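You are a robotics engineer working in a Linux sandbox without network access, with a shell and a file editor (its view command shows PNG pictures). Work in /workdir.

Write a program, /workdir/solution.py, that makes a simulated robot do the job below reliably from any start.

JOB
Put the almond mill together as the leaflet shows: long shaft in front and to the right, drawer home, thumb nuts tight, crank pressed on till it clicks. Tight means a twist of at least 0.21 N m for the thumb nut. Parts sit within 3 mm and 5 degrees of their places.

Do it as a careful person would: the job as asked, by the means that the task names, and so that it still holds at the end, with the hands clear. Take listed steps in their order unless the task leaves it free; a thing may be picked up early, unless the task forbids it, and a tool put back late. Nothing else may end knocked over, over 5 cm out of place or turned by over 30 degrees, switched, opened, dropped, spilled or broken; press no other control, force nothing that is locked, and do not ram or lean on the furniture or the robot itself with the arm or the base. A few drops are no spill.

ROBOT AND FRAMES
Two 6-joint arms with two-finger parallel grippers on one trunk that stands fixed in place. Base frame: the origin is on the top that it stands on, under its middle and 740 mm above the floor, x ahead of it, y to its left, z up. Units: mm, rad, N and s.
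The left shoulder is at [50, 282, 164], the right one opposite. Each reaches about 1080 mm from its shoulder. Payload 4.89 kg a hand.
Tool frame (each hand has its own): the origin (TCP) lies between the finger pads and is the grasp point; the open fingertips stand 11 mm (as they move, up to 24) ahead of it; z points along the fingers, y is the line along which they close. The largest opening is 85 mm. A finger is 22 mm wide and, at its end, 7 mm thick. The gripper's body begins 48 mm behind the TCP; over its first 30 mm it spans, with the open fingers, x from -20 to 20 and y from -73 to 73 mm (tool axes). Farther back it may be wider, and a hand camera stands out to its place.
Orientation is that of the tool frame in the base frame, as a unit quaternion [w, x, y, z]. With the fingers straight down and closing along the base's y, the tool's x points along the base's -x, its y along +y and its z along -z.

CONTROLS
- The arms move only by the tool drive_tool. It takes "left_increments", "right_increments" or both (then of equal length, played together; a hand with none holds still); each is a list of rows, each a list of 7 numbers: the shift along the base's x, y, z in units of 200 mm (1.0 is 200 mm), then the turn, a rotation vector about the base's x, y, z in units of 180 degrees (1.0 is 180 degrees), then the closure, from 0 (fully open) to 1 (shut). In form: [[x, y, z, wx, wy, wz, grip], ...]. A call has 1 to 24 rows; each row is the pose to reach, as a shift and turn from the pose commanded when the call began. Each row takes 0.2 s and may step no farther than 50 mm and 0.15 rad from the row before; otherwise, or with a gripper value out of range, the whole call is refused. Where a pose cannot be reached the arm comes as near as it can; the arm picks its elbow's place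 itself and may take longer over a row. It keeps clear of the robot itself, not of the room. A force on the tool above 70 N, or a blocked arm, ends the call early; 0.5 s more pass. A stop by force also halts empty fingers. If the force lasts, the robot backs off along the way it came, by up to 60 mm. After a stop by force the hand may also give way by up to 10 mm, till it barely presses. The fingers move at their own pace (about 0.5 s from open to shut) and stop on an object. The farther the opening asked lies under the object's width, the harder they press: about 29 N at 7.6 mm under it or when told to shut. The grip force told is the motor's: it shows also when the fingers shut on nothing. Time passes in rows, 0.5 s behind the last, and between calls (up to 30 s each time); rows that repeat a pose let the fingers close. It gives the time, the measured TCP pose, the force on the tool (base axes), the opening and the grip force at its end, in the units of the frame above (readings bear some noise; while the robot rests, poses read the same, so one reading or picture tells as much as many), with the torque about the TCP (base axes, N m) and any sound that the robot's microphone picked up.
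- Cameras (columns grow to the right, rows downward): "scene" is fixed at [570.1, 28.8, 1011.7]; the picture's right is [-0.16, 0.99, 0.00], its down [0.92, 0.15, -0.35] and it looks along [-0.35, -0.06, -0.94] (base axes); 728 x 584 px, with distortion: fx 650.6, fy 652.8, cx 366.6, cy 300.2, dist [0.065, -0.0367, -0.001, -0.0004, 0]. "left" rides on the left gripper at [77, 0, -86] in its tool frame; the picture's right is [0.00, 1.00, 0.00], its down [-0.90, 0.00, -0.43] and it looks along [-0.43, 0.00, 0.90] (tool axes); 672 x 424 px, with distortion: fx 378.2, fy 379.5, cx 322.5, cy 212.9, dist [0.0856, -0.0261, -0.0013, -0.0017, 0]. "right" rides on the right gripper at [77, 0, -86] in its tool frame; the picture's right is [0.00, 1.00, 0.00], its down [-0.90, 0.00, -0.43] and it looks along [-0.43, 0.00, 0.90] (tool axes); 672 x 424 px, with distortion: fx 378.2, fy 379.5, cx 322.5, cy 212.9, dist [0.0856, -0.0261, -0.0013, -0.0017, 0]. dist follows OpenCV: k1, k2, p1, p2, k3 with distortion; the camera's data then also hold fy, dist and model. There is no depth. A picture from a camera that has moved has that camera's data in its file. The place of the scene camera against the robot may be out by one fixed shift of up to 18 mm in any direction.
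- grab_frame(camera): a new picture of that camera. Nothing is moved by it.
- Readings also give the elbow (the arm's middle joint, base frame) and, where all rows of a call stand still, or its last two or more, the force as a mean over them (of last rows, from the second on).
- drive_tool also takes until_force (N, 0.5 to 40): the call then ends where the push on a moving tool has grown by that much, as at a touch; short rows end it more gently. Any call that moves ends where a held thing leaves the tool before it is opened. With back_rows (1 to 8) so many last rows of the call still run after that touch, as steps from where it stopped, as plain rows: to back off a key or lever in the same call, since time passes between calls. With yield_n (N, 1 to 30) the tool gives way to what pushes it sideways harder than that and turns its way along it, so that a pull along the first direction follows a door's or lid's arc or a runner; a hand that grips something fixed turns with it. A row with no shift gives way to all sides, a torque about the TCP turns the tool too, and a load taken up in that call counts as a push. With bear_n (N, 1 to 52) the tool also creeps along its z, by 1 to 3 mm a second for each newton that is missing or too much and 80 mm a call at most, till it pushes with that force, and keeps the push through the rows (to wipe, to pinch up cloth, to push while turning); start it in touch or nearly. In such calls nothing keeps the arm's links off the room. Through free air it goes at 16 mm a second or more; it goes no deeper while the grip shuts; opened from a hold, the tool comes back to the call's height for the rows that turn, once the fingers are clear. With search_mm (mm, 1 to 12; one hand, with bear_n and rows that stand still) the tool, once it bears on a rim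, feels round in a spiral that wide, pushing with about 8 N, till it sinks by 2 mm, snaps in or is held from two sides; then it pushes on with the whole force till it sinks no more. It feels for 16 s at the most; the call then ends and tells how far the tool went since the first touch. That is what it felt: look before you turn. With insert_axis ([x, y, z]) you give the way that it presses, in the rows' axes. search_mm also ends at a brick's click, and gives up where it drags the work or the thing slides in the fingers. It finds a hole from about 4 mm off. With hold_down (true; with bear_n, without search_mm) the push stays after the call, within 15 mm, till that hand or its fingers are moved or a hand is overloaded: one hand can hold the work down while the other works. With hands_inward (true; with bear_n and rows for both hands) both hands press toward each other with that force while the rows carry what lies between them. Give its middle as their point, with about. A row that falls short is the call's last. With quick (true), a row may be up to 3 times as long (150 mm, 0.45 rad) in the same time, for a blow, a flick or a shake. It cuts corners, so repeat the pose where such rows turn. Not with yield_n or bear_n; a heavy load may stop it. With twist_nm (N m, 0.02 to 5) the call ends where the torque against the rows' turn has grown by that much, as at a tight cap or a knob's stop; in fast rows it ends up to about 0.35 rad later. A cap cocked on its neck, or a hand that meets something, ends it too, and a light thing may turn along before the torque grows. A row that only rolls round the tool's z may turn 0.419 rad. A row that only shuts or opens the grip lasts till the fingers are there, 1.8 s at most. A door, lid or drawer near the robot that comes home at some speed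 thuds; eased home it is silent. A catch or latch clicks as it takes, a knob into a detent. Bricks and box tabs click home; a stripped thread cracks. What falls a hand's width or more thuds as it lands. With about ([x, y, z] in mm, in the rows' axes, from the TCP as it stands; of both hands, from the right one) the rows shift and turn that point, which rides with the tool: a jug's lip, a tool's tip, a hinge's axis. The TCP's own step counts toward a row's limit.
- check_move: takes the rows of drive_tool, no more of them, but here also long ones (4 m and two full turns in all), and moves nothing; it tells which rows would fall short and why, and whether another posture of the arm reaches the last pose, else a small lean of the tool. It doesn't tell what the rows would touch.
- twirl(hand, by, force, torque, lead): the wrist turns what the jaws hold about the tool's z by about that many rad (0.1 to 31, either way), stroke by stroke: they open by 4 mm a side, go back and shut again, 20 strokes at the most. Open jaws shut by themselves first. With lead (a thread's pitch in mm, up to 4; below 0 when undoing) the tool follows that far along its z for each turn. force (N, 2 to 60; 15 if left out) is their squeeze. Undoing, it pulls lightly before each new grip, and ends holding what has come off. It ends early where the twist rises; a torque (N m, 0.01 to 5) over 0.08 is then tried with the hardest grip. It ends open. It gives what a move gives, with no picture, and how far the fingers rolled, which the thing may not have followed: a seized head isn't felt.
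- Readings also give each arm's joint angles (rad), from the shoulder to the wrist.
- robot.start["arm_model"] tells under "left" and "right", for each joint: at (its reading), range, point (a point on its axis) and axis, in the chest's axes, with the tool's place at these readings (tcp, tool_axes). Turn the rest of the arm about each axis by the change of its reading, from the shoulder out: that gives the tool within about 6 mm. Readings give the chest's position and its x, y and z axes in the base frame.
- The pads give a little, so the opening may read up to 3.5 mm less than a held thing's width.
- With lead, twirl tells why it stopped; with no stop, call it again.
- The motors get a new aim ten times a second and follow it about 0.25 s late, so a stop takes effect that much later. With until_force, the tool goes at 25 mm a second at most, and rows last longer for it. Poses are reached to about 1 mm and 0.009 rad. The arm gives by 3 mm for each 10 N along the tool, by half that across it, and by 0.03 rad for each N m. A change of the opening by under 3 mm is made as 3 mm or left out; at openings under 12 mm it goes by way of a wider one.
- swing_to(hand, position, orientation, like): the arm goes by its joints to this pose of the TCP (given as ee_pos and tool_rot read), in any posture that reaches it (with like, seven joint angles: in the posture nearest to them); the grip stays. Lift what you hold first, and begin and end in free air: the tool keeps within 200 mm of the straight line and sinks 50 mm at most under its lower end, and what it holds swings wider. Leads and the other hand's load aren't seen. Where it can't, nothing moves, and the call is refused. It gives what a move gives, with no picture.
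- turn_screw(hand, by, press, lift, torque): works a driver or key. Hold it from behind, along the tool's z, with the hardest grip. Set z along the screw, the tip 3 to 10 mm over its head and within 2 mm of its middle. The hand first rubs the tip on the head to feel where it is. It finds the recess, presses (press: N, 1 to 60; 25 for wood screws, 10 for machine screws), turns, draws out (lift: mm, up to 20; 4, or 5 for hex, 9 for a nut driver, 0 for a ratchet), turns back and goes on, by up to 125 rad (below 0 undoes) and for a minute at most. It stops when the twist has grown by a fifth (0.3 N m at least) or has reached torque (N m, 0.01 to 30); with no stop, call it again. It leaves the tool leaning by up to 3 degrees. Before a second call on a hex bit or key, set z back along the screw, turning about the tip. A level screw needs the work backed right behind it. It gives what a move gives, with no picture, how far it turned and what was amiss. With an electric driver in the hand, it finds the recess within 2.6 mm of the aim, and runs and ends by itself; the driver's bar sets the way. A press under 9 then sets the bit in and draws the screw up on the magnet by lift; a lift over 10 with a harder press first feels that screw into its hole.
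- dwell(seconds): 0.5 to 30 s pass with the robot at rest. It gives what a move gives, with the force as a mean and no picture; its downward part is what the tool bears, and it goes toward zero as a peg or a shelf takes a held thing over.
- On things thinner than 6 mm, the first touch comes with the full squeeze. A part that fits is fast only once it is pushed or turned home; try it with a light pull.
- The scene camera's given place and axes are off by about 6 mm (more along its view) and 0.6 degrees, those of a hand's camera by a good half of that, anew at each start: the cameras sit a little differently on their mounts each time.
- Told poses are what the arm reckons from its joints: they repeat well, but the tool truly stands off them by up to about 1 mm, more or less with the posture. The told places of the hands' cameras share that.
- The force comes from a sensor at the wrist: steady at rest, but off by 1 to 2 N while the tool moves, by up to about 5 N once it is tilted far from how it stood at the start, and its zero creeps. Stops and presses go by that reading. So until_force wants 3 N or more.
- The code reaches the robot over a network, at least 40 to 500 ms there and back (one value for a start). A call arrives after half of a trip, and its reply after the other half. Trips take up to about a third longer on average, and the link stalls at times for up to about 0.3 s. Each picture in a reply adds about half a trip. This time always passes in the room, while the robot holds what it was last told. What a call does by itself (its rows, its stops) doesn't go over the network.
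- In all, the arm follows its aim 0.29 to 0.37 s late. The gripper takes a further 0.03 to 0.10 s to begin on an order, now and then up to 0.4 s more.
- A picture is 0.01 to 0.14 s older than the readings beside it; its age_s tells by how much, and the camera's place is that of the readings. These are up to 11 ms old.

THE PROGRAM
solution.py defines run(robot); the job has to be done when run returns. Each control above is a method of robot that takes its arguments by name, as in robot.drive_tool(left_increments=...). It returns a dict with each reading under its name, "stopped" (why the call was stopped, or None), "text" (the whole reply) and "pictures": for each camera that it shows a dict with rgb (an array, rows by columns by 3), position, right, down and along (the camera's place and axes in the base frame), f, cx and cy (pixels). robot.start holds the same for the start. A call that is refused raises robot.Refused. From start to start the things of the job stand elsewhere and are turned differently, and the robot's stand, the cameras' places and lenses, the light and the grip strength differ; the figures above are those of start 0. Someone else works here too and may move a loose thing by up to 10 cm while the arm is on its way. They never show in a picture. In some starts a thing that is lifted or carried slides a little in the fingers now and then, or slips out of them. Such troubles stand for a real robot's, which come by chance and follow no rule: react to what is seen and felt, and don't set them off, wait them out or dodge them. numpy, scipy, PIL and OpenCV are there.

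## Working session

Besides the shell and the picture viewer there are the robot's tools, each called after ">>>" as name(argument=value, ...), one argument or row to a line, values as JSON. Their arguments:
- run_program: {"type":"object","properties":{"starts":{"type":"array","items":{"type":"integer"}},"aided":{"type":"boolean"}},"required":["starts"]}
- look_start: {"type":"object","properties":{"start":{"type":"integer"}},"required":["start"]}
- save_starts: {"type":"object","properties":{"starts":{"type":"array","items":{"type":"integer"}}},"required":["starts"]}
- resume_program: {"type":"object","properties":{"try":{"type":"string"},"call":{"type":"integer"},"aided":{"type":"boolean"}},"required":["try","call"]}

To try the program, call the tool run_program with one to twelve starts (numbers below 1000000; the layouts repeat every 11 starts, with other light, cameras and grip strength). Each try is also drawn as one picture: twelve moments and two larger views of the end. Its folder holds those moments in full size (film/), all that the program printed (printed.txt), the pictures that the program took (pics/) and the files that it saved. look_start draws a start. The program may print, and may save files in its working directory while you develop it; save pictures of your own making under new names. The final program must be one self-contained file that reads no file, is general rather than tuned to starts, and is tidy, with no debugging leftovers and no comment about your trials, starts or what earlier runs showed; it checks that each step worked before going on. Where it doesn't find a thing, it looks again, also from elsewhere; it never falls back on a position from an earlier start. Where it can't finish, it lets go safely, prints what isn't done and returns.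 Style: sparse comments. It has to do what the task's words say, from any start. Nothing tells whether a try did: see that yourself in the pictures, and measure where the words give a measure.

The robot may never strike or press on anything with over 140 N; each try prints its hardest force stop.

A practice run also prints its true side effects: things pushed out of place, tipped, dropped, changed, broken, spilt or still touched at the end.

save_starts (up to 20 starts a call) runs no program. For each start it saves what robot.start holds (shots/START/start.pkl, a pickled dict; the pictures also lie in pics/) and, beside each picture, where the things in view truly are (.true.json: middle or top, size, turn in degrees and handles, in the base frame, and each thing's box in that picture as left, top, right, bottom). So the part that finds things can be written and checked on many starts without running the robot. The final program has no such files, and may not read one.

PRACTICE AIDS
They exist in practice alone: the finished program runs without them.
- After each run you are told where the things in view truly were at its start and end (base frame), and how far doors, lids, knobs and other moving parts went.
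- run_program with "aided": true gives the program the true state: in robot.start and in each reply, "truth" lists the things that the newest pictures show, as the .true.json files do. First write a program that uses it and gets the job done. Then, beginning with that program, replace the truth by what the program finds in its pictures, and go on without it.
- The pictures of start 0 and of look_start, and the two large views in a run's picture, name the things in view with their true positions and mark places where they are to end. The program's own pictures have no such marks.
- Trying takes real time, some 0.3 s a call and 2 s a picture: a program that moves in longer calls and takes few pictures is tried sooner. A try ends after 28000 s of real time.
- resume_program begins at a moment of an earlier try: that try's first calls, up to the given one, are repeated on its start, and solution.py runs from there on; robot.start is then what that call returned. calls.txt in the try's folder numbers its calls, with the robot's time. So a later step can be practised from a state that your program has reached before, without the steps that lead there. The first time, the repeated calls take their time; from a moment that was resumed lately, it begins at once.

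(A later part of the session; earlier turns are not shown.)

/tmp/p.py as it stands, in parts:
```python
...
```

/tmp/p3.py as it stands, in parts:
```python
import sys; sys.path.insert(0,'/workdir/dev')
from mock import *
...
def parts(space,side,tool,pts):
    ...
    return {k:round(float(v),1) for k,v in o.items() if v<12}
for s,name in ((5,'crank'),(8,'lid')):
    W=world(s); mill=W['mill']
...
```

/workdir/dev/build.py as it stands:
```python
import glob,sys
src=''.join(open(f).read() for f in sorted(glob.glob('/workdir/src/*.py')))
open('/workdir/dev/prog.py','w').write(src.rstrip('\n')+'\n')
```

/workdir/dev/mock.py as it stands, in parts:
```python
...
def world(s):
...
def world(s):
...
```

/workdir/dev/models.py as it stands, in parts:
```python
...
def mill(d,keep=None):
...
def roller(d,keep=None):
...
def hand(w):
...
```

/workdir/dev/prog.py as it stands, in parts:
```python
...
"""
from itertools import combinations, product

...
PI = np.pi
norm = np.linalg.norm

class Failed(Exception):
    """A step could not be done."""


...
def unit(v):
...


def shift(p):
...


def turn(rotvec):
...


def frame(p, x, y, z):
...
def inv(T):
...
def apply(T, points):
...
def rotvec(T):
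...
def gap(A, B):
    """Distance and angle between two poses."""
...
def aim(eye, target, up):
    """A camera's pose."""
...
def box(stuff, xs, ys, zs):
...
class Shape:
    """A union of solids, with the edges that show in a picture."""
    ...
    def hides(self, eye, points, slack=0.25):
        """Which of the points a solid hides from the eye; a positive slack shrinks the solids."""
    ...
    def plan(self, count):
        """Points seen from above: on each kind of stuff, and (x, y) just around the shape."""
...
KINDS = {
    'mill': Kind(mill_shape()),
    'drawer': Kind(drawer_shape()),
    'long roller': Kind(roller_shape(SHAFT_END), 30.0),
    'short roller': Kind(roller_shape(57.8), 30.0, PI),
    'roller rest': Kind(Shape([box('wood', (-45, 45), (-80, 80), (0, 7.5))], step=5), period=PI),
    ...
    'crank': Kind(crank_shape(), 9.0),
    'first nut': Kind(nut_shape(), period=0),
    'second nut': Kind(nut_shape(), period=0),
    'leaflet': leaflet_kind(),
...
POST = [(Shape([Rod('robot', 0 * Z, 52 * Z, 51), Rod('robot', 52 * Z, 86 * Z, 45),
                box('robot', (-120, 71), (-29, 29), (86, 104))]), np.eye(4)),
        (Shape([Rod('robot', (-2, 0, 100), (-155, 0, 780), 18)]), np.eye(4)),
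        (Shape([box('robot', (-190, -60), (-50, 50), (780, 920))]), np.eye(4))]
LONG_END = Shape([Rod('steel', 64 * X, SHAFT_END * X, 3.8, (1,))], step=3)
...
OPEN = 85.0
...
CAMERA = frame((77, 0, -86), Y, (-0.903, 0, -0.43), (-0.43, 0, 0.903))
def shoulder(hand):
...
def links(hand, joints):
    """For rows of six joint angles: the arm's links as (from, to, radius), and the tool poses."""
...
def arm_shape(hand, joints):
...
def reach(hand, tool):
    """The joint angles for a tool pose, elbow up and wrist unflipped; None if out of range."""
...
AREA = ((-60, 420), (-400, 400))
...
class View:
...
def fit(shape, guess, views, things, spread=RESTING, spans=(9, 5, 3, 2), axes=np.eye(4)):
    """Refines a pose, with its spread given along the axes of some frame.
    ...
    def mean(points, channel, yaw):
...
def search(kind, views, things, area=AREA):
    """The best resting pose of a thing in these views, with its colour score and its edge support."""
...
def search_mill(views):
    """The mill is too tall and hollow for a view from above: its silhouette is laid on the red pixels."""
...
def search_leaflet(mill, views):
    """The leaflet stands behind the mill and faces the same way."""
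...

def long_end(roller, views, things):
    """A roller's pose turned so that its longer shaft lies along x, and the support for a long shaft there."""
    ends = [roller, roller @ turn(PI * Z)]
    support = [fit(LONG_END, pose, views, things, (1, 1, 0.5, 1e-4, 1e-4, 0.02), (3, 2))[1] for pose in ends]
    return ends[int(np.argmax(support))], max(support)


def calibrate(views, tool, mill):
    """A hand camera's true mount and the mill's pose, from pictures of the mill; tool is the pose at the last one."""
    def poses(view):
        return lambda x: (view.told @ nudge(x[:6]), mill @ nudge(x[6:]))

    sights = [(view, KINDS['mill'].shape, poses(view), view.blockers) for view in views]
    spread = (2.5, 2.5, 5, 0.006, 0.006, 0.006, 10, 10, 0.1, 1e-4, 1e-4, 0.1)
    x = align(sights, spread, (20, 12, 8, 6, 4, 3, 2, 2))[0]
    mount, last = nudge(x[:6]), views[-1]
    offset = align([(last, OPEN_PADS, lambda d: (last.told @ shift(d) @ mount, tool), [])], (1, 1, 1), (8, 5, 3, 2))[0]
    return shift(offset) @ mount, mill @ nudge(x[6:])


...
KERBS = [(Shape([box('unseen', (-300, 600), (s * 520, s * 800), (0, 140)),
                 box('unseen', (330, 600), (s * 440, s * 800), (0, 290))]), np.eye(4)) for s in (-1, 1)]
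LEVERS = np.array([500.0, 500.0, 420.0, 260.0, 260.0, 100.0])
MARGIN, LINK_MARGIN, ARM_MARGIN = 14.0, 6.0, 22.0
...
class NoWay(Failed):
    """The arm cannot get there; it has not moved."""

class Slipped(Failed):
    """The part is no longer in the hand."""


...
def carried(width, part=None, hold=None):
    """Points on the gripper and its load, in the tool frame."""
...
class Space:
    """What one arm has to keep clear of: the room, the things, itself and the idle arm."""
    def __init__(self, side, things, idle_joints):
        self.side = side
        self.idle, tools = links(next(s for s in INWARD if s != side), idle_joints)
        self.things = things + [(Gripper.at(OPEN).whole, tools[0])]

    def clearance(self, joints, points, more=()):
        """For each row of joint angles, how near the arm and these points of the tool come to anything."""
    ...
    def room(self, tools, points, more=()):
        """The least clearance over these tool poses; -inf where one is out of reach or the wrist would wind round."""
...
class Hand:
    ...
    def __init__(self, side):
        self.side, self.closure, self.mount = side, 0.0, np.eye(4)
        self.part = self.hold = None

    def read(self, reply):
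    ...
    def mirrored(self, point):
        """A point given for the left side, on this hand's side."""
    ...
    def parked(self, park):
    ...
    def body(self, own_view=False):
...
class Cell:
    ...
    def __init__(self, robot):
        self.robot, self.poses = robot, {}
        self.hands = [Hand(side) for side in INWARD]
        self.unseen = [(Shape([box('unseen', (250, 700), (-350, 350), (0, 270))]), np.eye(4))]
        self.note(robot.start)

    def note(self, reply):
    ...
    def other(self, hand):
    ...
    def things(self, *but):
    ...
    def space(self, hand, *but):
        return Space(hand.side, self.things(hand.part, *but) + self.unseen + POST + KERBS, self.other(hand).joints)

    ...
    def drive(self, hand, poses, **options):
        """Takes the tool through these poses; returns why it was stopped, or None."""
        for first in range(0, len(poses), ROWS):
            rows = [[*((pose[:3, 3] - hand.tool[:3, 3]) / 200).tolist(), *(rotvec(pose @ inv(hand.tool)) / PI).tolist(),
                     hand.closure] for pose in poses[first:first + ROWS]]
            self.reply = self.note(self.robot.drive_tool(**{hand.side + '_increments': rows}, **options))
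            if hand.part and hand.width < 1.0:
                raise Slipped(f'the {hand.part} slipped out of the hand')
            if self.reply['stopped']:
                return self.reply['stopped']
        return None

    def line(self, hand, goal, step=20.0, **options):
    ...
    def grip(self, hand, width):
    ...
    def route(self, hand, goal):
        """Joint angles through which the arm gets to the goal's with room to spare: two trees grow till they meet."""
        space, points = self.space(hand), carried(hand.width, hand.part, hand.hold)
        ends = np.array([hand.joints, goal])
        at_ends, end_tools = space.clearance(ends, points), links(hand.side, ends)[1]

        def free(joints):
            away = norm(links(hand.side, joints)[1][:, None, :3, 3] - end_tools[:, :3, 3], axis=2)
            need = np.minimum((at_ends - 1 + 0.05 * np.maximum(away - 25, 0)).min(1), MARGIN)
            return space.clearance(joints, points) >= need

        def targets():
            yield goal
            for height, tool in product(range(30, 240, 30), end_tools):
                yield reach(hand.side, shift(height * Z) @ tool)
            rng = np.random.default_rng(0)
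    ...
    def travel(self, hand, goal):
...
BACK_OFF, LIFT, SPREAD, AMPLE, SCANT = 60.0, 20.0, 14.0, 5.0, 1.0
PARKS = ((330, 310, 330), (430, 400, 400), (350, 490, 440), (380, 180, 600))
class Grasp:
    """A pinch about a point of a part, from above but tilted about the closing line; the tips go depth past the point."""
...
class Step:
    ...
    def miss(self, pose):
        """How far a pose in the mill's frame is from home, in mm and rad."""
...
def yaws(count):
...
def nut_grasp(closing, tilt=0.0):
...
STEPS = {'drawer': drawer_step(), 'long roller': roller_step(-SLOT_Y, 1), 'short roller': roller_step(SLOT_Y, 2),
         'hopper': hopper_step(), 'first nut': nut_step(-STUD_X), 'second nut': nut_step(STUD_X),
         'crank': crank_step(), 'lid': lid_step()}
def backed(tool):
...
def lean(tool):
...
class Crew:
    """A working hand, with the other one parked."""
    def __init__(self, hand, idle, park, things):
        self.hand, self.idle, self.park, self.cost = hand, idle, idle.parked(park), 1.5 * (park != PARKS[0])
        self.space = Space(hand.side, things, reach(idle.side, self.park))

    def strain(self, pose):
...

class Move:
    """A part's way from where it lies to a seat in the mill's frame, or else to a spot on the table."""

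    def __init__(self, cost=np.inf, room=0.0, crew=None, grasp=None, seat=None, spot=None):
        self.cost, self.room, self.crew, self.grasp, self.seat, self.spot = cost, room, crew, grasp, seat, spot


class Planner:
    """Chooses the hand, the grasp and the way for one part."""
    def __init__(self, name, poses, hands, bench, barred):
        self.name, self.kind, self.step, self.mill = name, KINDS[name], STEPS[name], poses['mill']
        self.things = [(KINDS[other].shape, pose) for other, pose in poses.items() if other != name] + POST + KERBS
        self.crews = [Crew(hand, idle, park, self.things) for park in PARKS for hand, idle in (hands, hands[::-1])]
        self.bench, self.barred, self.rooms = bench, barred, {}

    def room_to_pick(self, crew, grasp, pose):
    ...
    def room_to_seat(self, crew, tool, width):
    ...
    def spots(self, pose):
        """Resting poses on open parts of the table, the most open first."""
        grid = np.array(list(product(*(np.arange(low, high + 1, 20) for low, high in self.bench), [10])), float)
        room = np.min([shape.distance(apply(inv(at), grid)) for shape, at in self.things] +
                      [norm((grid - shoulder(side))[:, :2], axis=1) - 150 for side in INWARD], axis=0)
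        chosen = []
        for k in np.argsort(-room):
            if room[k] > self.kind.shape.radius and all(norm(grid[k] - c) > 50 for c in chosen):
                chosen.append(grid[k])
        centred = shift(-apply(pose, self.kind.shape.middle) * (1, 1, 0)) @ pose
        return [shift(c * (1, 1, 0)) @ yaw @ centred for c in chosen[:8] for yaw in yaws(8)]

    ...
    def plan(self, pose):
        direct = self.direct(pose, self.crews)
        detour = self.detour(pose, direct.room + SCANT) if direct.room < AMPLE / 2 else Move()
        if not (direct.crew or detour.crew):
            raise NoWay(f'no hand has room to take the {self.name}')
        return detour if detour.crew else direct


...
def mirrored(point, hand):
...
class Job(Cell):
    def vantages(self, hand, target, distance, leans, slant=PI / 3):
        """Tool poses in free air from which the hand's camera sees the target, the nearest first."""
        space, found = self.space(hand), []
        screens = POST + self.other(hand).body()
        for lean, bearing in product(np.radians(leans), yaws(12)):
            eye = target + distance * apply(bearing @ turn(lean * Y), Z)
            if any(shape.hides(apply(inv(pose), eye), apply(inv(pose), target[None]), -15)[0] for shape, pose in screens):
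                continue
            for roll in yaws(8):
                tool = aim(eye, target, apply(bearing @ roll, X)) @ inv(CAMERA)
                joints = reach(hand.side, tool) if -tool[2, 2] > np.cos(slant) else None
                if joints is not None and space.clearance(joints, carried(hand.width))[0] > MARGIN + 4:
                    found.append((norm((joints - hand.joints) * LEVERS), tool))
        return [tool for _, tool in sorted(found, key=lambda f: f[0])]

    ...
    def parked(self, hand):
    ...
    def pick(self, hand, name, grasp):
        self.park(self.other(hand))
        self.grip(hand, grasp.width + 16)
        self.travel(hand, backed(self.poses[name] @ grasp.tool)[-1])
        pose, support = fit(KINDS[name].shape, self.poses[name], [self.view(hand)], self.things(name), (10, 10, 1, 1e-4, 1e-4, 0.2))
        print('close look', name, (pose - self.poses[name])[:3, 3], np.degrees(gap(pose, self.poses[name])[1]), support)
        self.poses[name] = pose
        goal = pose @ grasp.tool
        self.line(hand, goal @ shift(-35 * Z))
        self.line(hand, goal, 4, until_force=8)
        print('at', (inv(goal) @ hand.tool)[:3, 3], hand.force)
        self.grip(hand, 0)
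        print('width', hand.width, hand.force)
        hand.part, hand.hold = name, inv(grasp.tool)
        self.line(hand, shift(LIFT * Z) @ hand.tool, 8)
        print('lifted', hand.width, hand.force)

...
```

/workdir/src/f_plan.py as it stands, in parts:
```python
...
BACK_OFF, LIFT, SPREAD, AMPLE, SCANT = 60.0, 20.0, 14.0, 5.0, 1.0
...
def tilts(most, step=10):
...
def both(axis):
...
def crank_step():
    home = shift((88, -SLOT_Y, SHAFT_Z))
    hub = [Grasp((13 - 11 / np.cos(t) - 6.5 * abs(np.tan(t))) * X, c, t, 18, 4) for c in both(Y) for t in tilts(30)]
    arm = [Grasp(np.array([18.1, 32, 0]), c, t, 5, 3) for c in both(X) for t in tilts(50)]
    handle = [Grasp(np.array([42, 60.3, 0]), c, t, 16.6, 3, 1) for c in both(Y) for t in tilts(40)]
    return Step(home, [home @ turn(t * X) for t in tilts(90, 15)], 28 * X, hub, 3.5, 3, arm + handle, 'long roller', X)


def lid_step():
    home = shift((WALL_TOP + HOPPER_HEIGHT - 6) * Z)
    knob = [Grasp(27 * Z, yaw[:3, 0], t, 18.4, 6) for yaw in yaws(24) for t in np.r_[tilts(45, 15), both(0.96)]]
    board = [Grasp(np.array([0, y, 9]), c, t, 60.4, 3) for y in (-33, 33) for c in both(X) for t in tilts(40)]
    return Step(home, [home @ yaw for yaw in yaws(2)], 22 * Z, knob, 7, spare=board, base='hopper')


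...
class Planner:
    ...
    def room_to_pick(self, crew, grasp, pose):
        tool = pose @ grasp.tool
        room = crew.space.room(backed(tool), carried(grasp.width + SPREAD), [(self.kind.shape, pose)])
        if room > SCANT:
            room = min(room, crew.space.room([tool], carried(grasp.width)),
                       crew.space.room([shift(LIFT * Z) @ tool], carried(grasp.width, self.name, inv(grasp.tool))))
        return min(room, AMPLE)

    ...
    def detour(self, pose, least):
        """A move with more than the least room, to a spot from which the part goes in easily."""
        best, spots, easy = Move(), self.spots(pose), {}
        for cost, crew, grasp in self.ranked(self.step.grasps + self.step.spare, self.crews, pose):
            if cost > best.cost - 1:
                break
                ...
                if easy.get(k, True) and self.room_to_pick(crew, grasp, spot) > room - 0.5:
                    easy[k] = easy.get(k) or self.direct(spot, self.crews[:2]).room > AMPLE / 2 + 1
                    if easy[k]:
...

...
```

```bash
cd /workdir; cat > /tmp/p5.py <<'E'
import sys; sys.path.insert(0,'/workdir/dev')
exec(open('/tmp/p3.py').read().split('for s,name in')[0].replace('590','760'))
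def setup(s,name):
    W=world(s); mill=W['mill']
    P=np.array([W[n][:2,3] for n in STEPS]); bench=np.c_[P.min(0),P.max(0)]
    for n,step in STEPS.items():
        if n==name: break
        W[n]=mill@step.home
    return W,step,Planner(name,W,hands,bench,set())
for s in (4,5):
  W,step,pl=setup(s,'crank')
  for i,g in enumerate(step.grasps):
    print(s,i,round(np.degrees(lean(g.tool))),g.tool[:3,2].round(1),g.tool[:3,0].round(1),round(pl.room_to_pick(pl.crews[0],g,shift((220,230,9))),1),[[round(pl.room_to_seat(c,seat@g.tool,18),1) for seat in step.seats if pl.room_to_seat(c,seat@g.tool,18)>0] for c in pl.crews[:2]])
W,step,pl=setup(8,'lid')
for ci in (0,1,7):
  c=pl.crews[ci]; R=[]
  for t in range(30,75,5):
    G=[Grasp(27*Z,y[:3,0],np.radians(t),18.4,6) for y in yaws(36)]+[Grasp(27*Z,y[:3,0],-np.radians(t),18.4,6) for y in yaws(36)]
    v,i=max((pl.room_to_pick(c,g,W['lid']),i) for i,g in enumerate(G)); T=W['lid']@G[i].tool
    print(ci,t,round(v,1),T[:3,2].round(2),T[:3,0].round(2),parts(c.space,c.hand.side,T,carried(32)))
  v,i=max((pl.room_to_pick(c,g,W['lid']),i) for i,g in enumerate(step.spare)); T=W['lid']@step.spare[i].tool; print('board',v,T[:3,2].round(2),parts(c.space,c.hand.side,T,carried(74)))
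E
OMP_NUM_THREADS=1 python3 /tmp/p5.py 2>&1 | sed 's/np.float64//g'
```

```text
4 0 30 [ 0.5  0.  -0.9] [-0.9  0.  -0.5] -inf [[], []]
4 1 20 [ 0.3  0.  -0.9] [-0.9  0.  -0.3] -inf [[], []]
4 2 10 [ 0.2  0.  -1. ] [-1.   0.  -0.2] -inf [[], []]
4 3 0 [ 0.  0. -1.] [-1.  0.  0.] 2.6 [[], [(0.9)]]
4 4 10 [-0.2  0.  -1. ] [-1.   0.   0.2] 3.1 [[], [(0.3), (0.3)]]
4 5 20 [-0.3  0.  -0.9] [-0.9  0.   0.3] 4.4 [[(0.1), (0.3)], [(0.1), (0.3), (0.0)]]
4 6 30 [-0.5  0.  -0.9] [-0.9  0.   0.5] 3.0 [[(1.0), (2.4)], [(1.0), (2.2), (2.2)]]
4 7 30 [-0.5  0.  -0.9] [ 0.9  0.  -0.5] 3.0 [[(1.0)], [(1.0), (2.2), (2.2)]]
4 8 20 [-0.3  0.  -0.9] [ 0.9  0.  -0.3] 4.4 [[(0.1), (0.3)], [(0.1), (0.3), (0.0)]]
4 9 10 [-0.2  0.  -1. ] [ 1.   0.  -0.2] 3.1 [[], [(0.3), (0.3)]]
4 10 0 [ 0.  0. -1.] [ 1. -0.  0.] 2.6 [[], [(0.9)]]
4 11 10 [ 0.2  0.  -1. ] [ 1.  -0.   0.2] -inf [[], []]
4 12 20 [ 0.3  0.  -0.9] [ 0.9 -0.   0.3] -inf [[], []]
4 13 30 [ 0.5  0.  -0.9] [ 0.9 -0.   0.5] -inf [[], []]
5 0 30 [ 0.5  0.  -0.9] [-0.9  0.  -0.5] -inf [[], []]
5 1 20 [ 0.3  0.  -0.9] [-0.9  0.  -0.3] -inf [[], []]
5 2 10 [ 0.2  0.  -1. ] [-1.   0.  -0.2] -inf [[], []]
5 3 0 [ 0.  0. -1.] [-1.  0.  0.] 2.6 [[(0.9)], [(0.9)]]
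5 4 10 [-0.2  0.  -1. ] [-1.   0.   0.2] 3.1 [[], [(0.3)]]
5 5 20 [-0.3  0.  -0.9] [-0.9  0.   0.3] 4.4 [[(0.1)], [(0.6), (0.1), (0.3)]]
5 6 30 [-0.5  0.  -0.9] [-0.9  0.   0.5] 3.0 [[(2.4)], [(2.2), (2.2)]]
5 7 30 [-0.5  0.  -0.9] [ 0.9  0.  -0.5] 3.0 [[], [(2.2), (2.2)]]
5 8 20 [-0.3  0.  -0.9] [ 0.9  0.  -0.3] 4.4 [[(0.1)], [(0.6), (0.1), (0.3)]]
5 9 10 [-0.2  0.  -1. ] [ 1.   0.  -0.2] 3.1 [[], [(0.3)]]
5 10 0 [ 0.  0. -1.] [ 1. -0.  0.] 2.6 [[], [(0.9)]]
5 11 10 [ 0.2  0.  -1. ] [ 1.  -0.   0.2] -inf [[], []]
5 12 20 [ 0.3  0.  -0.9] [ 0.9 -0.   0.3] -inf [[], []]
5 13 30 [ 0.5  0.  -0.9] [ 0.9 -0.   0.5] -inf [[], []]
0 30 -0.5 [-0.1   0.49 -0.87] [-0.17  0.85  0.5 ] {'own2': -0.5}
0 35 0.1 [-0.3   0.49 -0.82] [-0.42  0.7   0.57] {'own2': -0.4}
0 40 -1.1 [ 0.1   0.63 -0.77] [0.12 0.76 0.64] {}
0 45 -1.0 [-0.62  0.34 -0.71] [-0.62  0.34  0.71] {'own2': -2.4}
0 50 0.8 [ 0.66  0.39 -0.64] [0.55 0.33 0.77] {'own5': 0.8}
0 55 -0.4 [ 0.76  0.29 -0.57] [-0.54 -0.21 -0.82] {'floor': 9.6, 'own0': -0.4}
0 60 0.9 [ 0.14  0.86 -0.5 ] [-0.08 -0.49 -0.87] {'floor': -1.6}
0 65 -1.1 [ 0.57  0.7  -0.42] [0.27 0.33 0.91] {'own0': 8.6}
0 70 -1.1 [-0.82  0.46 -0.34] [-0.3   0.17  0.94] {'own0': 11.5}
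board -1.1333365762072418 [-0.18  0.29 -0.94] {'floor': 6.9}
1 30 -39.2 [-0.47 -0.18 -0.87] [ 0.81  0.31 -0.5 ] {'idle2': -49.5, 'links': -32.6}
1 35 -29.5 [-0.56 -0.11 -0.82] [ 0.8   0.16 -0.57] {'idle2': -33.4, 'links': -20.1}
1 40 -17.5 [-0.63 -0.12 -0.77] [ 0.75  0.15 -0.64] {'idle2': -21.4, 'links': -9.7}
1 45 -8.3 [-0.71 -0.01 -0.71] [ 0.71  0.01 -0.71] {'idle2': -8.7, 'links': 0.7}
1 50 -0.8 [-0.76  0.12 -0.64] [ 0.63 -0.1  -0.77] {'idle2': -1.7, 'links': 8.2}
1 55 -1.1 [-0.82 -0.01 -0.57] [ 0.57  0.01 -0.82] {'floor': 9.6, 'idle0': 5.3}
1 60 0.9 [-0.86  0.14 -0.5 ] [ 0.49 -0.08 -0.87] {'floor': -1.6, 'idle0': 7.3}
1 65 -3.2 [-0.91 -0.02 -0.42] [-0.42 -0.01  0.91] {'idle2': -4.9}
1 70 -0.1 [-0.89  0.31 -0.34] [-0.32  0.11  0.94] {'idle2': -2.5}
board -43.33904831611242 [-0.26  0.43 -0.87] {'floor': 5.6, 'linkthings': -27.5, 'idle2': -45.8, 'links': -22.4}
7 30 -1.0 [-0.44  0.24 -0.87] [ 0.76 -0.42 -0.5 ] {'idle2': -2.2}
7 35 -1.1 [-0.54  0.19 -0.82] [ 0.77 -0.27 -0.57] {'idle0': 7.8}
7 40 -1.1 [-0.63 -0.12 -0.77] [ 0.75  0.15 -0.64] {'idle1': 1.2}
7 45 -1.1 [-0.71 -0.01 -0.71] [ 0.71  0.01 -0.71] {'idle0': 4.8}
7 50 0.8 [-0.75 -0.15 -0.64] [-0.63 -0.12  0.77] {'idle2': -0.7}
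7 55 -1.1 [-0.8  -0.16 -0.57] [ 0.56  0.11 -0.82] {'floor': 9.6, 'idle0': 3.0}
7 60 0.9 [-0.86  0.14 -0.5 ] [ 0.49 -0.08 -0.87] {'floor': -1.6, 'idle0': 7.3}
7 65 -1.1 [-0.9   0.14 -0.42] [-0.42  0.07  0.91] {'idle0': 7.7}
7 70 -1.1 [-0.89  0.31 -0.34] [-0.32  0.11  0.94] {'idle0': 9.5}
board -5.220775341996131 [-0.18  0.29 -0.94] {'floor': 6.9, 'linkthings': 1.4, 'idle2': -8.8, 'links': 10.7}
```

```bash
cd /workdir; python3 - <<'E'
s=open('src/f_plan.py').read()
s=s.replace("self.crews[:2]).room > AMPLE / 2 + 1","self.crews[:2]).room > AMPLE / 2 + 0.3")
s=s.replace('''            room = min(room, crew.space.room([tool], carried(grasp.width)),
                       crew.space.room([shift(LIFT * Z) @ tool], carried(grasp.width, self.name, inv(grasp.tool))))
''','''            room = min(room, crew.space.room([tool, shift(LIFT * Z) @ tool], carried(grasp.width)))
''')
s=s.replace("for t in np.r_[tilts(45, 15), both(0.96)]]","for t in tilts(60, 15)]")
s=s.replace("for c in both(Y) for t in tilts(30)]","for c, t in product(both(Y), tilts(30))]") if 0 else s
open('src/f_plan.py','w').write(s)
E
python3 dev/build.py
(OMP_NUM_THREADS=1 python3 /tmp/p.py "(4,)" > /tmp/o1 &  OMP_NUM_THREADS=1 python3 /tmp/p.py "(5,8)" > /tmp/o2; wait); cat /tmp/o1 /tmp/o2; cat runs/010_start8/printed.txt | head -30; cat dev/t_detect.py
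```

```text
4 dr l0.0 r5.0 t0 s0 0s | lo r0.0 r5.0 t10 s10 0s | sh r0.0 r5.0 t0 s0 0s | ho l0.0 r5.0 t10 s10 0s | fi r0.0 r5.0 t0 s0 0s | se r0.0 r5.0 t0 s0 0s | cr r0.0 r5.0 t20 ->[  29. -134.] r0.0 r3.0 t30 s41 12s | li l0.0 r5.0 t30 s30 0s
5 dr l0.0 r5.0 t0 s0 0s | lo r0.0 r5.0 t10 s10 0s | sh r0.0 r5.0 t0 s0 0s | ho l0.0 r5.0 t10 s10 0s | fi r0.0 r5.0 t0 s0 0s | se r0.0 r5.0 t0 s0 0s | cr r0.0 r5.0 t20 ->[229. 168.] l0.0 r3.0 t30 s30 11s | li l0.0 r5.0 t15 s15 0s
8 dr l0.0 r5.0 t0 s0 0s | lo r0.0 r5.0 t0 s0 0s | sh r0.0 r5.0 t0 s0 0s | ho l0.0 r5.0 t0 s0 0s | fi r0.0 r5.0 t15 s15 0s | se r0.0 r5.0 t0 s0 0s | cr r0.0 r5.0 t20 ->[320. 249.] r0.0 r3.0 t30 s33 11s | li l0.0 r5.0 t30 s30 0s
mill [214.7   8.7   0. ] 0.5110974561263427 [519.53  70.23]
== state survey call 27
import sys; sys.path.insert(0,'/workdir/dev')
from data import *
import time
np.set_printoptions(precision=1,suppress=True,linewidth=160)
M={}
for s in range(11):
    T=truth(s); L=pickle.load(open(f'/workdir/runs/007_start{s}/log.pkl','rb')); t0=time.time()
    V=[View(p,blockers(r)) for c,p,r in L[3:7]]; things=[]; out=[]
    shots=[(c,v,tool_of(r,c)) for v,(c,p,r) in zip(V,L[3:7])]
    SV=View(L[2][1],blockers(L[2][2]))
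    for n in ['mill','drawer','short roller','short roller','hopper','lid','roller rest','crank','nut 1','nut 2']:
        k=KINDS[n.rstrip(' 12')]
        if n=='leaflet':
            c=apply(M[s],np.array([0,280,0.])); P,c,e=search(k,V+[SV],things,((c[0]-90,c[0]+90),(c[1]-160,c[1]+160)))
        elif n=='mill': P,e=search_mill(V); c=0
        else: P,c,e=search(k,V,things)
        if P is None: out.append(n+' NONE'); continue
        if n=='short roller':
            P2,le=long_end(P,V,things); out.append(f'L{le:.2f}')
            if le>0.4: n='long roller';k=KINDS[n];P=P2
        things.append((k.shape,P))
        if n=='mill':
            mounts,(P,),cn=calibrate(shots,things,{h:np.eye(4) for h in INWARD}); things=[(k.shape,P)]
            for h,v,_ in shots: v.camera=v.told@mounts[h]
            print(*[np.r_[m[:3,3],np.degrees(rotvec(m))*10] for m in mounts.values()],(100*cn[:,1]/(cn[:,0]+1)).astype(int))
            M[s]=P; out.append(f'mill {P[:2,3]} {np.degrees(rotvec(P)[2]):.1f} c{c:.2f} e{e:.2f}'); continue
        if n not in T: continue
        d,a=min(err(k,P,T[m]) for m in T if m.rstrip(' 12')==n.rstrip(' 12'))
        out.append(f"{n[:2]} {d:.0f}/{a:.0f} {c*100:.0f},{e*100:.0f}")
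    print(s,' | '.join(out),round(time.time()-t0,1),flush=True)
pickle.dump(M,open('/workdir/dev/mills.pkl','wb'))
```

```bash
cd /workdir; rm src/g_job.py; cat > src/g_look.py <<'E'
# ---------------------------------------------------------------- looking for things

SURVEYS = ((((330, 190, 410), (170, 60, 0)), ((300, 200, 410), (240, 220, 0))),
           (((360, 130, 450), (100, 0, 0)), ((230, 230, 450), (300, 0, 0))))
SWEEP = list(product((250, 70), (-110, 110, -280, 280), [20]))
SURE = 0.4


class Scout(Cell):
    """Finds the things with the hands' cameras."""

    def park(self, hand, pose=None):
        pose = hand.parked(PARKS[0]) if pose is None else pose
        if gap(hand.tool, pose)[0] > 20:
            self.travel(hand, pose)

    def vantages(self, hand, target, distance, leans, slant):
        """Tool poses in free air from which the hand's camera sees the target, the nearest first."""
        space, found = self.space(hand), []
        screens = POST + self.other(hand).body()
        for tilt, bearing in product(np.radians(leans), yaws(12)):
            eye = target + distance * apply(bearing @ turn(tilt * Y), Z)
            for roll in yaws(8):
                tool = aim(eye, target, apply(bearing @ roll, X)) @ inv(CAMERA)
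                joints = reach(hand.side, tool) if lean(tool) < slant else None
                if joints is None or space.clearance(joints, carried(hand.width))[0] < MARGIN + 4:
                    continue
                if not any(shape.hides(apply(inv(pose), eye), apply(inv(pose), target[None]), -12)[0]
                           for shape, pose in screens + [(arm_shape(hand.side, joints), np.eye(4))]):
                    found.append((norm((joints - hand.joints) * LEVERS), tool))
        return [tool for _, tool in sorted(found, key=lambda f: f[0])]

    def tour(self, hand, target, count, distance=270, leans=(10, 30, 50), slant=PI / 3):
        """Pictures of a target from unlike sides."""
        self.park(self.other(hand))
        tools, visited = self.vantages(hand, target, distance, leans, slant), []
        for _ in range(min(len(tools), count + 3)):
            tools.sort(key=lambda tool: -min([gap(tool, v)[1] for v in visited] + [1.6]))
            try:
                self.travel(hand, tools.pop(0))
            except Failed:
                continue
            visited.append(hand.tool)
            yield self.view(hand)
            if len(visited) == count:
                return

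    def nearest_first(self, point):
        return sorted(self.hands, key=lambda hand: norm(point - shoulder(hand.side)))

    def looks(self, target, count):
        """Ever more pictures of a target, from one hand and then from the other."""
        views = []
        for hand in self.nearest_first(target):
            for view in self.tour(hand, target, count):
                views.append(view)
                yield views

    def find_mill(self):
        shots = []
        for survey in SURVEYS:
            for eye, target in survey:
                for hand in self.hands:
                    self.travel(hand, aim(hand.mirrored(eye), hand.mirrored(target), -X) @ inv(CAMERA))
                shots += [(hand, self.view(hand)) for hand in self.hands]
            mill, support = search_mill([view for _, view in shots])
            log('mill', mill[:3, 3], support)
            if support > 0.25:
                self.poses['mill'] = mill
                return shots
        raise Failed('the mill was not found')

    def survey(self):
        shots = self.find_mill()
        views, mill = [view for _, view in shots], self.poses['mill']
        leaflet = search_leaflet(mill, views + [self.view()])
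        if leaflet is None:
            self.unseen = [(Shape([box('unseen', (-330, 330), (150, 400), (0, 270))]), mill)]
        else:
            self.poses['leaflet'], self.unseen = leaflet, []
        for hand in self.hands:
            own = [view for h, view in shots if h is hand]
            own += self.tour(hand, apply(mill, 70 * Z), 3, 250, (15, 25), 0.3)
            hand.mount, self.poses['mill'] = calibrate(own, hand.tool, self.poses['mill'])
            log('mount', hand.side, hand.mount[:3, 3], 'mill', self.poses['mill'][:3, 3])
            for view in own:
                view.camera = view.told @ hand.mount
        names = ('drawer', 'short roller', 'long roller', 'hopper', 'lid', 'roller rest', 'crank', 'first nut', 'second nut')
        for name in [name for name in names if not self.spot(name, views, AREA)]:
            if name in STEPS:
                self.find(name)
        self.tell_rollers()
        places = np.array([self.poses[name][:2, 3] for name in STEPS])
        self.bench = np.c_[places.min(0) + 35, places.max(0) - 25]

    def spot(self, name, views, area):
        """Searches these pictures for a loose thing; tells whether it was found."""
        kind = KINDS['short roller' if name == 'long roller' else name]
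        pose, colour, support = search(kind, views, self.things(name), area)
        log('search', name, None if pose is None else (pose[:3, 3], round(np.degrees(rotvec(pose)[2]))), round(colour, 2), round(support, 2))
        if colour < 0.25 or support < 0.3:
            return False
        self.poses[name] = pose
        return True

    def find(self, name):
        """Looks for a loose part where it was last, then all over the table."""
        last = [self.poses[name][:3, 3] * (1, 1, 0) + 20 * Z] if name in self.poses else []
        for target in np.array(last + SWEEP, float):
            for views in self.looks(target, 2):
                if len(views) > 1 and self.spot(name, views, [(c - 160, c + 160) for c in target[:2]]):
                    return
                if len(views) > 1 + 2 * len(last):
                    break
            last = []
        raise Lost(f'the {name} was not found')

    def tell_rollers(self):
        """Makes sure which of the loose rollers has the long shaft, and at which end."""
        names = [name for name in ('long roller', 'short roller') if name not in self.done]
        rollers = [self.poses.pop(name) for name in names]
        others = self.things()
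        self.poses.update(zip(names, rollers))
        ends = [(k, roller @ yaw) for k, roller in enumerate(rollers) for yaw in yaws(2)]
        for views in self.looks(np.mean([roller[:3, 3] for roller in rollers], 0), 2):
            support = [long_shaft(pose, views, others + [(KINDS['short roller'].shape, r) for r in rollers]) for _, pose in ends]
            log('long ends', np.round(support, 2))
            if max(support) > SURE and max(support) > 1.8 * sorted(support)[-2]:
                break
        else:
            raise Failed('the long shaft could not be told')
        k, self.poses['long roller'] = ends[int(np.argmax(support))]
        self.poses['short roller'] = rollers[1 - k]


E
python3 - <<'E'
s=open('/workdir/src/d_vision.py').read()
i=s.index('def long_end'); j=s.index('def calibrate')
s=s[:i]+'''def long_shaft(roller, views, things):
    """The support for a long shaft at the right end of a roller."""
    return fit(LONG_END, roller, views, things, (1.5, 1.5, 0.7, 1e-4, 1e-4, 0.03), (4, 3, 2))[1]


'''+s[j:]
open('/workdir/src/d_vision.py','w').write(s)
s=open('/workdir/src/e_motion.py').read()
s=s.replace('''class Slipped(Failed):
    """The part is no longer in the hand."""
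''','''class Lost(Failed):
    """A part is nowhere to be seen."""
''')
s=s.replace('''            if hand.part and hand.width < 1.0:
                raise Slipped(f'the {hand.part} slipped out of the hand')
''','''            if hand.part and hand.width < 0.5 * hand.span:
                name, hand.part = hand.part, None
                raise Failed(f'the {name} slipped out of the hand')
''')
s=s.replace("self.part = self.hold = None","self.part = self.hold = self.span = None")
s=s.replace("self.robot, self.poses = robot, {}","self.robot, self.poses, self.done = robot, {}, []")
s=s.replace('''        at_ends, end_tools = space.clearance(ends, points), links(hand.side, ends)[1]
''','''        at_ends, end_tools = space.clearance(ends, points), links(hand.side, ends)[1]
        if space.clearance(goal, carried(hand.width))[0] < -1:
            raise NoWay(f'the {hand.side} hand has no room there')
''')
open('/workdir/src/e_motion.py','w').write(s)
s=open('/workdir/src/a_geometry.py').read()
s=s.replace('''class Failed(Exception):''','''def log(*words):
    print(*words)


class Failed(Exception):''')
open('/workdir/src/a_geometry.py','w').write(s)
E
cat > src/h_job.py <<'E'
# ---------------------------------------------------------------- the job

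TRIES, TIGHT, SNUG = 8, 0.25, (2.4, np.radians(4))


class Job(Scout):

    def open_at(self, hand, tool, width):
        """Goes to a pose with the narrower of the two openings, and then sets the new one."""
        if width < hand.width - 3:
            self.grip(hand, width)
        self.travel(hand, tool)
        if width > hand.width + 2:
            self.grip(hand, width)

    def release(self, hand, play):
        hand.part = None
        self.grip(hand, min(hand.width + 2 * play, OPEN))
        self.line(hand, hand.tool @ shift(-BACK_OFF * Z), 10)

    def touch(self, hand, tool, step, force):
        """Goes to a pose unless something is felt first; returns how far short the tool stopped."""
        way = unit(tool[:3, 3] - hand.tool[:3, 3])
        self.line(hand, tool, step, until_force=force)
        return (tool - hand.tool)[:3, 3] @ way

    def pick(self, name, move):
        """Takes hold of a part; gives False if it does not lie where the move was planned for."""
        hand, grasp, planned = move.crew.hand, move.grasp, self.poses[name]
        self.park(move.crew.idle, move.crew.park)
        self.barred.add((hand, grasp))
        self.open_at(hand, backed(planned @ grasp.tool)[-1], grasp.width + SPREAD)
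        pose, support = fit(KINDS[name].shape, planned, [self.view(hand)], self.things(name), (10, 10, 1, 1e-4, 1e-4, 0.2))
        log('close look', name, (pose - planned)[:3, 3], round(np.degrees(gap(pose, planned)[1]), 1), round(support, 2))
        if support < SURE:
            self.barred.clear()
            raise Failed(f'the {name} is not where it was')
        self.poses[name], tool = pose, pose @ grasp.tool
        if gap(tool, planned @ grasp.tool)[0] > 6 or gap(pose, planned)[1] > 0.1:
            self.barred.clear()
            return False
        self.line(hand, backed(tool)[-1])
        self.retreat = hand, hand.tool
        if self.touch(hand, tool, 4, 8) > 2 or gap(hand.tool, tool)[0] > 3:
            raise Failed(f'the hand did not get round the {name}')
        self.grip(hand, 0)
        log('grip', round(hand.width, 1), hand.force)
        if abs(hand.width - grasp.width) > min(4, grasp.width / 2):
            self.grip(hand, grasp.width + SPREAD)
            raise Failed(f'the fingers missed the {name}')
        self.barred.clear()
        hand.part, hand.hold, hand.span = name, inv(grasp.tool), hand.width
        self.origin, self.retreat = pose, None
        self.line(hand, shift(LIFT * Z) @ hand.tool, 8)
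        return True

    def check_hold(self, hand, view):
        """Measures where the held part sits in the fingers."""
        name = hand.part
        fits = [fit(KINDS[name].shape, self.poses[name], [view], self.things(name), spread, spans, hand.tool) for spread, spans in
                (((3, 0.7, 2, 0.01, 0.05, 0.02), (9, 5, 3, 2, 2)), ((8, 0.7, 6, 0.02, 0.3, 0.04), (22, 14, 9, 5, 3, 2, 2)))]
        pose, support = fits[fits[1][1] > fits[0][1] + 0.07]
        D = inv(hand.tool) @ pose
        log('  held', (D - hand.hold)[:3, 3], np.degrees(rotvec(D @ inv(hand.hold))), [round(float(f[1]), 2) for f in fits])
        if support < 0.3:
            raise Failed(f'the {name} does not sit right in the fingers')
        self.poses[name], hand.hold = pose, inv(hand.tool) @ pose

    def set_down(self, hand, spot):
        self.travel(hand, shift(LIFT * Z) @ spot @ inv(hand.hold))
        self.touch(hand, shift(-2 * Z) @ spot @ inv(hand.hold), 2, 5)
        self.release(hand, SPREAD / 2)

    def frame_of(self, name, views):
        """The mill's frame as it follows from the thing that a part sits on, seen in these pictures."""
        base, mill = STEPS[name].base, self.poses['mill']
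        seen, support = fit(KINDS['mill'].shape, mill, views, self.things('mill'), (2, 2, 1, 0.003, 0.003, 0.006), (6, 3, 2, 2))
        log('  mill', (seen - mill)[:3, 3], round(support, 2))
        seen = seen if support > 0.3 else mill
        if base != 'mill':
            home = seen @ STEPS[base].home
            pose, support = fit(KINDS[base].shape, home, views, self.things(base), (1, 1, 0.5, 1e-4, 0.003, 0.008), (4, 3, 2, 2), seen)
            log('  base', (inv(home) @ pose)[:3, 3], np.degrees(rotvec(inv(home) @ pose)), round(support, 2))
            seen = pose @ inv(STEPS[base].home) if support > 0.3 else seen
        return seen

    def line_up(self, hand, seat):
        """Hovers the held part over its seat, judged with both in one picture; returns the mill's frame."""
        for _ in range(4):
            view = self.view(hand)
            self.check_hold(hand, view)
            mill = self.frame_of(hand.part, [view])
            tool = mill @ shift(STEPS[hand.part].hover) @ seat @ inv(hand.hold)
            settled = gap(hand.tool @ hand.hold, tool @ hand.hold)[0] < 0.8
            if self.space(hand).room([tool, mill @ seat @ inv(hand.hold)], carried(hand.width)) < -1.5:
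                raise Failed(f'the {hand.part} has slid too far in the fingers')
            self.line(hand, tool, 10)
            if settled:
                break
        return mill

    def feed(self, hand, goal, way):
        """Brings the held part to its goal by touch; returns how far short it stays."""
        tool = goal @ inv(hand.hold)
        far = gap(hand.tool, tool)[0]
        if self.touch(hand, shift(-4 * way) @ tool, max(2, far / 35), 6) < 1.5:
            self.touch(hand, shift(3 * way) @ tool, 1, 5)
        return (tool - hand.tool)[:3, 3] @ way

    def feel_round(self, hand, goal, way, force):
        """Lets a part that is caught on a rim find its way in; returns how far short it stays."""
        self.drive(hand, [hand.tool] * 2, bear_n=force, search_mm=3, insert_axis=way.tolist())
        log('  search', self.reply['stopped'], self.reply['text'][-200:])
        return (goal - hand.tool @ hand.hold)[:3, 3] @ way

    def seat(self, hand, seat):
        name, step = hand.part, STEPS[hand.part]
        self.travel(hand, self.poses['mill'] @ shift(step.hover) @ seat @ inv(hand.hold))
        for attempt in range(3):
            mill = self.line_up(hand, seat)
            goal, way = mill @ seat, -mill[:3, :3] @ unit(step.hover)
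            self.retreat = hand, hand.tool
            short = self.press_on(hand, goal, way) if name == 'crank' else self.feed(hand, goal, way)
            if short > 2.5 and attempt and name != 'crank':
                short = self.feel_round(hand, goal, way, 10)
            log('seat', name, 'short', round(short, 1), (inv(goal) @ hand.tool @ hand.hold)[:3, 3], hand.force)
            if short < 2.5:
                self.retreat = None
                self.release(hand, step.play)
                self.poses[name] = self.poses['mill'] @ seat
                return
            self.back_out()
        raise Failed(f'the {name} does not go in')

    def back_out(self):
        if self.retreat:
            (hand, tool), self.retreat = self.retreat, None
            self.line(hand, tool, 5)

    def choose(self, runs, width, *but):
        """Of several runs of tool poses, the one that leaves a hand the most room."""
        crews = Planner.crews_for(self.hands, self.things(*but))
        rated = [(2 * min(crew.space.room(backed(run[0]) + run, carried(width)), AMPLE), crew, run) for crew in crews for run in runs]
        room, crew, run = max(rated, key=lambda r: r[0] - r[1].strain(r[2][0]) - gap(r[1].hand.tool, r[2][0])[0] / 200
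                              - gap(r[1].hand.tool, r[2][0])[1] / 3)
        log('choose', crew.hand.side, room / 2)
        if room < 0:
            raise NoWay('no hand has room')
        self.park(crew.idle, crew.park)
        self.open_at(crew.hand, backed(run[0])[-1], width)
        self.retreat = crew.hand, crew.hand.tool
        return crew.hand, run

    def push_drawer(self):
        """Pushes the drawer home from inside, by its back wall."""
        drawer, home = self.poses['drawer'], self.poses['mill'] @ STEPS['drawer'].home
        hand, (start, end) = self.choose([[at @ Grasp(np.array([0, y, 41.4]), c, 0, 0, 12).tool for at, y in ((drawer, 26), (home, 33))]
                                          for c in both(Y)], 0, 'drawer')
        if self.touch(hand, start, 4, 6) > 2:
            raise Failed('the fingers did not get into the drawer')
        beyond = end @ shift(0 * Z)
        beyond[:3, 3] += 8 * home[:3, 1]
        short = self.touch(hand, beyond, 1.5, 5)
        log('drawer pushed', round(short, 1), hand.force)
        self.line(hand, shift(-5 * home[:3, 1]) @ hand.tool)
        self.line(hand, shift(BACK_OFF * Z) @ hand.tool, 10)
        self.retreat, self.poses['drawer'] = None, home
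        return hand

    def twist(self, hand):
        """Turns what the open fingers stand round, with the full grip; returns the torque that it takes."""
        rest, opening = hand.tool, hand.width
        self.grip(hand, 0)
        span, before = hand.width, hand.torque
        stopped = self.drive(hand, [rest @ turn(a * Z) for a in np.linspace(0.02, 0.4, 20)], twist_nm=TIGHT + 0.07)
        torque = (before - hand.torque) @ rest[:3, 2]
        log('twist', round(span, 1), round(torque, 3), stopped)
        self.grip(hand, opening)
        self.line(hand, rest)
        if abs(span - nut_grasp(X).width) > 4:
            raise Failed('the fingers missed the nut')
        return max(torque, TIGHT + 0.07) if stopped and 'twist' in stopped else torque

    def tighten(self, name):
        nut = self.poses[name] @ turn(-rotvec(inv(self.poses['mill']) @ self.poses[name]))
        home = self.poses['mill'] @ STEPS[name].home
        sweeps = [[at @ nut_grasp(c).tool @ turn(a * Z) for at, a in ((nut, 0), (home, -0.7), (home, 0.7))] for c in both(Y)]
        hand, (tool, *_) = self.choose(sweeps, 38, name)
        view = self.view(hand)
        mill = self.frame_of(name, [view])
        tool = mill @ inv(self.poses['mill']) @ tool
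        self.line(hand, backed(tool)[-1])
        if self.touch(hand, tool, 4, 8) > 2:
            raise Failed(f'the hand did not get round the {name}')
        for turns in (4.5, 2.5, 1.5, 1.5, 1.5):
            reply = self.note(self.robot.twirl(hand=hand.side, by=2 * PI * turns, lead=1.0, torque=TIGHT + 0.05))
            log('twirl', reply['stopped'], (inv(tool) @ hand.tool)[:3, 3], reply['time_s'])
            hand.closure = 1 - hand.width / OPEN
            self.line(hand, shift((hand.tool - tool)[2, 3] * Z) @ tool)
            if self.twist(hand) > TIGHT:
                self.line(hand, hand.tool @ shift(-BACK_OFF * Z), 10)
                self.retreat, self.poses[name] = None, home
                return hand
        raise Failed(f'the {name} does not get tight')

    def measure(self, name, views):
        """Where a part that has been put in sits in the mill's frame, and the support for that."""
        guess = inv(self.poses['mill']) @ self.poses[name]
        mill = fit(KINDS['mill'].shape, self.poses['mill'], views, self.things('mill'), (2, 2, 1, 0.003, 0.003, 0.006), (6, 3, 2, 2))[0]
        spin = np.abs(STEPS[name].axis) if STEPS[name].axis is not None and name != 'crank' else np.zeros(3)
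        spread = np.r_[3, 3, 2, 0.05 * (1 - spin) + 1e-4]
        pose, support = fit(KINDS[name].shape, mill @ guess, views, self.things(name), spread, (9, 5, 3, 2, 2), mill)
        return inv(mill) @ pose, support

    def sits_right(self, name, hand):
        """Checks a part from where the hand stands, and in doubt from other sides."""
        first = [self.view(hand)]
        for more in chain([[]], self.looks(apply(self.poses[name], KINDS[name].shape.middle), 2)):
            pose, support = self.measure(name, first + more)
            far, angle = STEPS[name].miss(pose)
            log('check', name, (pose - STEPS[name].home)[:3, 3], round(np.degrees(angle), 1), round(support, 2))
            if support > SURE and far < SNUG[0] and angle < SNUG[1]:
                return True
            if support > SURE and len(more) > 1:
                self.poses[name] = self.poses['mill'] @ pose
                return False
        raise Failed(f'the {name} is not in its place')

    def is_in(self, name):
        step = STEPS[name]
        far, angle = step.miss(inv(self.poses['mill']) @ self.poses[name])
        return far < gap(step.seats[0], step.home)[0] + SNUG[0] and angle < SNUG[1]

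    def bring(self, name):
        """One move of a part toward its seat; returns the hand that made it."""
        move = Planner(name, self.poses, self.hands, self.bench, self.barred).plan(self.poses[name])
        hand = move.crew.hand
        log('plan', name, hand.side, move.crew.park[:3, 3], 'room', round(move.room, 1), 'tilt', round(np.degrees(lean(move.grasp.tool))),
            'spot' if move.seat is None else round(np.degrees(lean(move.seat @ move.grasp.tool))))
        if self.pick(name, move):
            if move.seat is None:
                self.set_down(hand, move.spot)
                self.poses[name] = move.spot
            else:
                self.seat(hand, move.seat)
        return hand

    def let_go(self):
        """Draws back from whatever was begun, and sets a held part down where it came from."""
        self.back_out()
        for hand in self.hands:
            if hand.part:
                self.set_down(hand, self.origin)

    def install(self, name):
        hand = self.hands[0]
        for _ in range(TRIES):
            try:
                if not self.is_in(name):
                    hand = self.bring(name)
                if self.is_in(name):
                    hand = self.push_drawer() if name == 'drawer' else self.tighten(name) if 'nut' in name else hand
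                    if self.sits_right(name, hand):
                        self.done.append(name)
                        return
            except Failed as trouble:
                print(f'Trying again: {trouble}.')
                self.let_go()
                if not self.is_in(name):
                    self.find(name)
                    if name == 'long roller':
                        self.tell_rollers()
        raise Failed(f'the {name} could not be put in')
E
python3 - <<'E'
s=open('/workdir/src/a_geometry.py').read()
s=s.replace("from itertools import combinations, product","from itertools import chain, combinations, product")
open('/workdir/src/a_geometry.py','w').write(s)
for f in ('c_arm','e_motion'):
    s=open(f'/workdir/src/{f}.py').read()
    import re
    s=re.sub(r'\bchain\b','arm',s)
    open(f'/workdir/src/{f}.py','w').write(s)
s=open('/workdir/src/e_motion.py').read()
s=s.replace("        self.note(robot.start)","        self.barred, self.bench, self.retreat, self.origin = set(), None, None, None\n        self.note(robot.start)")
open('/workdir/src/e_motion.py','w').write(s)
s=open('/workdir/src/f_plan.py').read()
s=s.replace('''        self.things = [(KINDS[other].shape, pose) for other, pose in poses.items() if other != name] + POST + KERBS
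        self.crews = [Crew(hand, idle, park, self.things) for park in PARKS for hand, idle in (hands, hands[::-1])]
''','''        self.things = [(KINDS[other].shape, pose) for other, pose in poses.items() if other != name]
        self.crews = all_crews(hands, self.things)
''')
s=s.replace("self.space = Space(hand.side, things, reach","self.space = Space(hand.side, things, reach")
s=s.replace('''class Move:''','''def all_crews(hands, things):
    return [Crew(hand, idle, park, things) for park in PARKS for hand, idle in (hands, hands[::-1])]


class Move:''')
s=s.replace("for shape, at in self.things] +","for shape, at in self.things + POST] +")
open('/workdir/src/f_plan.py','w').write(s)
s=open('/workdir/src/e_motion.py').read()
s=s.replace("self.things = things + [(Gripper","self.things = things + POST + KERBS + [(Gripper").replace("self.unseen + POST + KERBS,","self.unseen,")
open('/workdir/src/e_motion.py','w').write(s)
s=open('/workdir/src/h_job.py').read()
s=s.replace("Planner.crews_for(self.hands, self.things(*but))","all_crews(self.hands, self.things(*but))")
open('/workdir/src/h_job.py','w').write(s)
E
grep -n "arm\b" src/e_motion.py | head -20
cat > dev/harness.py <<'E'
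import sys,pickle,os; sys.path.insert(0,'/workdir/dev')
import numpy as np
np.set_printoptions(precision=2,suppress=True,linewidth=170,legacy='1.25')
import prog
from prog import *
class Spy:
    """counts calls, keeps pictures"""
    def __init__(s,robot,n=0): s.r=robot; s.n=n; s.start=robot.start; s.Refused=robot.Refused; s.last=robot.start; s.shots=[]; s.keys=set(robot.start)|{'stopped','text','pictures','fingers rolled','strokes'}
    def __getattr__(s,k):
        f=getattr(s.r,k)
        def g(**a):
            s.n+=1; r=f(**a)
            if k=='grab_frame': s.shots.append((a['camera'],r['pictures'][a['camera']],{k:v for k,v in s.last.items() if k!='pictures'},s.n))
            elif 'left_ee_pos' in r: s.last=r
            if r.get('stopped') and 'as much as was asked' not in r['stopped']: prog.log(f'  [{s.n}] {k} stopped:',r['stopped'])
            extra={x:r[x] for x in r if x not in s.keys and 'mean' not in x}
            if extra and k!='grab_frame': prog.log(f'  [{s.n}] extra',extra)
            return r
        return g
LOG=[]
def quiet(job):
    def log(*w):
        t=f'{job.robot.n:4d} '+' '.join(str(x) for x in w); LOG.append(t); open('log.txt','a').write(t+'\n')
    prog.log=log
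def save(job,tag):
    pickle.dump(dict(n=job.robot.n,extra={k:v for k,v in job.__dict__.items() if k in('poses','unseen','done','bench','origin','seated')},hands=[h.__dict__ for h in job.hands]),open(f'state_{tag}.pkl','wb')); prog.log('== state',tag,'call',job.robot.n,'t',job.robot.last.get('time_s'))
def load(robot,run,tag):
    import glob
    d=pickle.load(open(glob.glob(f'/workdir/runs/{run}*/state_{tag}.pkl')[0],'rb'))
    job=Job(Spy(robot,d['n'])); job.__dict__.update(d['extra'])
    for h,x in zip(job.hands,d['hands']): h.__dict__.update(x)
    job.note(robot.start); return job
def finish(job): pickle.dump(job.robot.shots,open('log.pkl','wb'))
E
cat > solution.py <<'E'
import sys; sys.path.insert(0,'/workdir/dev')
from harness import *
def run(robot):
    job=Job(Spy(robot)); quiet(job)
    try:
        job.survey(); save(job,'survey')
        for name in list(STEPS)[:6]:
            job.install(name); save(job,name.replace(' ','_'))
    finally: finish(job)
E
python3 dev/build.py; python3 -m pyflakes dev/prog.py 2>&1 | head
```

```text
12:    """The arm cannot get there; it has not moved."""
30:    """What one arm has to keep clear of: the room, the things, itself and the idle arm."""
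38:        """For each row of joint angles, how near the arm and these points of the tool come to anything."""
39:        arm, tools = links(self.side, joints)
40:        balls, radii = link_balls(arm[3:])
49:        wrist, wrist_radii = link_balls(arm[6:])
52:        arms += [(link_distance(link, wrist) - wrist_radii).min(1) for link in arm[:3]]
53:        arms += [link_distance(link, hand).min(1) for link in arm[:6] + self.idle]
54:        arms += [link_distance(link, load).min(1, initial=np.inf) + ARM_MARGIN - 4 for link in arm[:6] + self.idle]
66:    """One arm: its readings, its camera's mount, and the part it holds with that part's pose in the tool frame."""
147:        """Joint angles through which the arm gets to the goal's with room to spare: two trees grow till they meet."""
190:        raise NoWay(f'the {hand.side} arm has no free way')
195:            raise NoWay(f'the {hand.side} arm cannot reach that far')
206:            raise Failed(f'the {hand.side} arm was held up: {stopped}')
python3.13: No module named pyflakes
```

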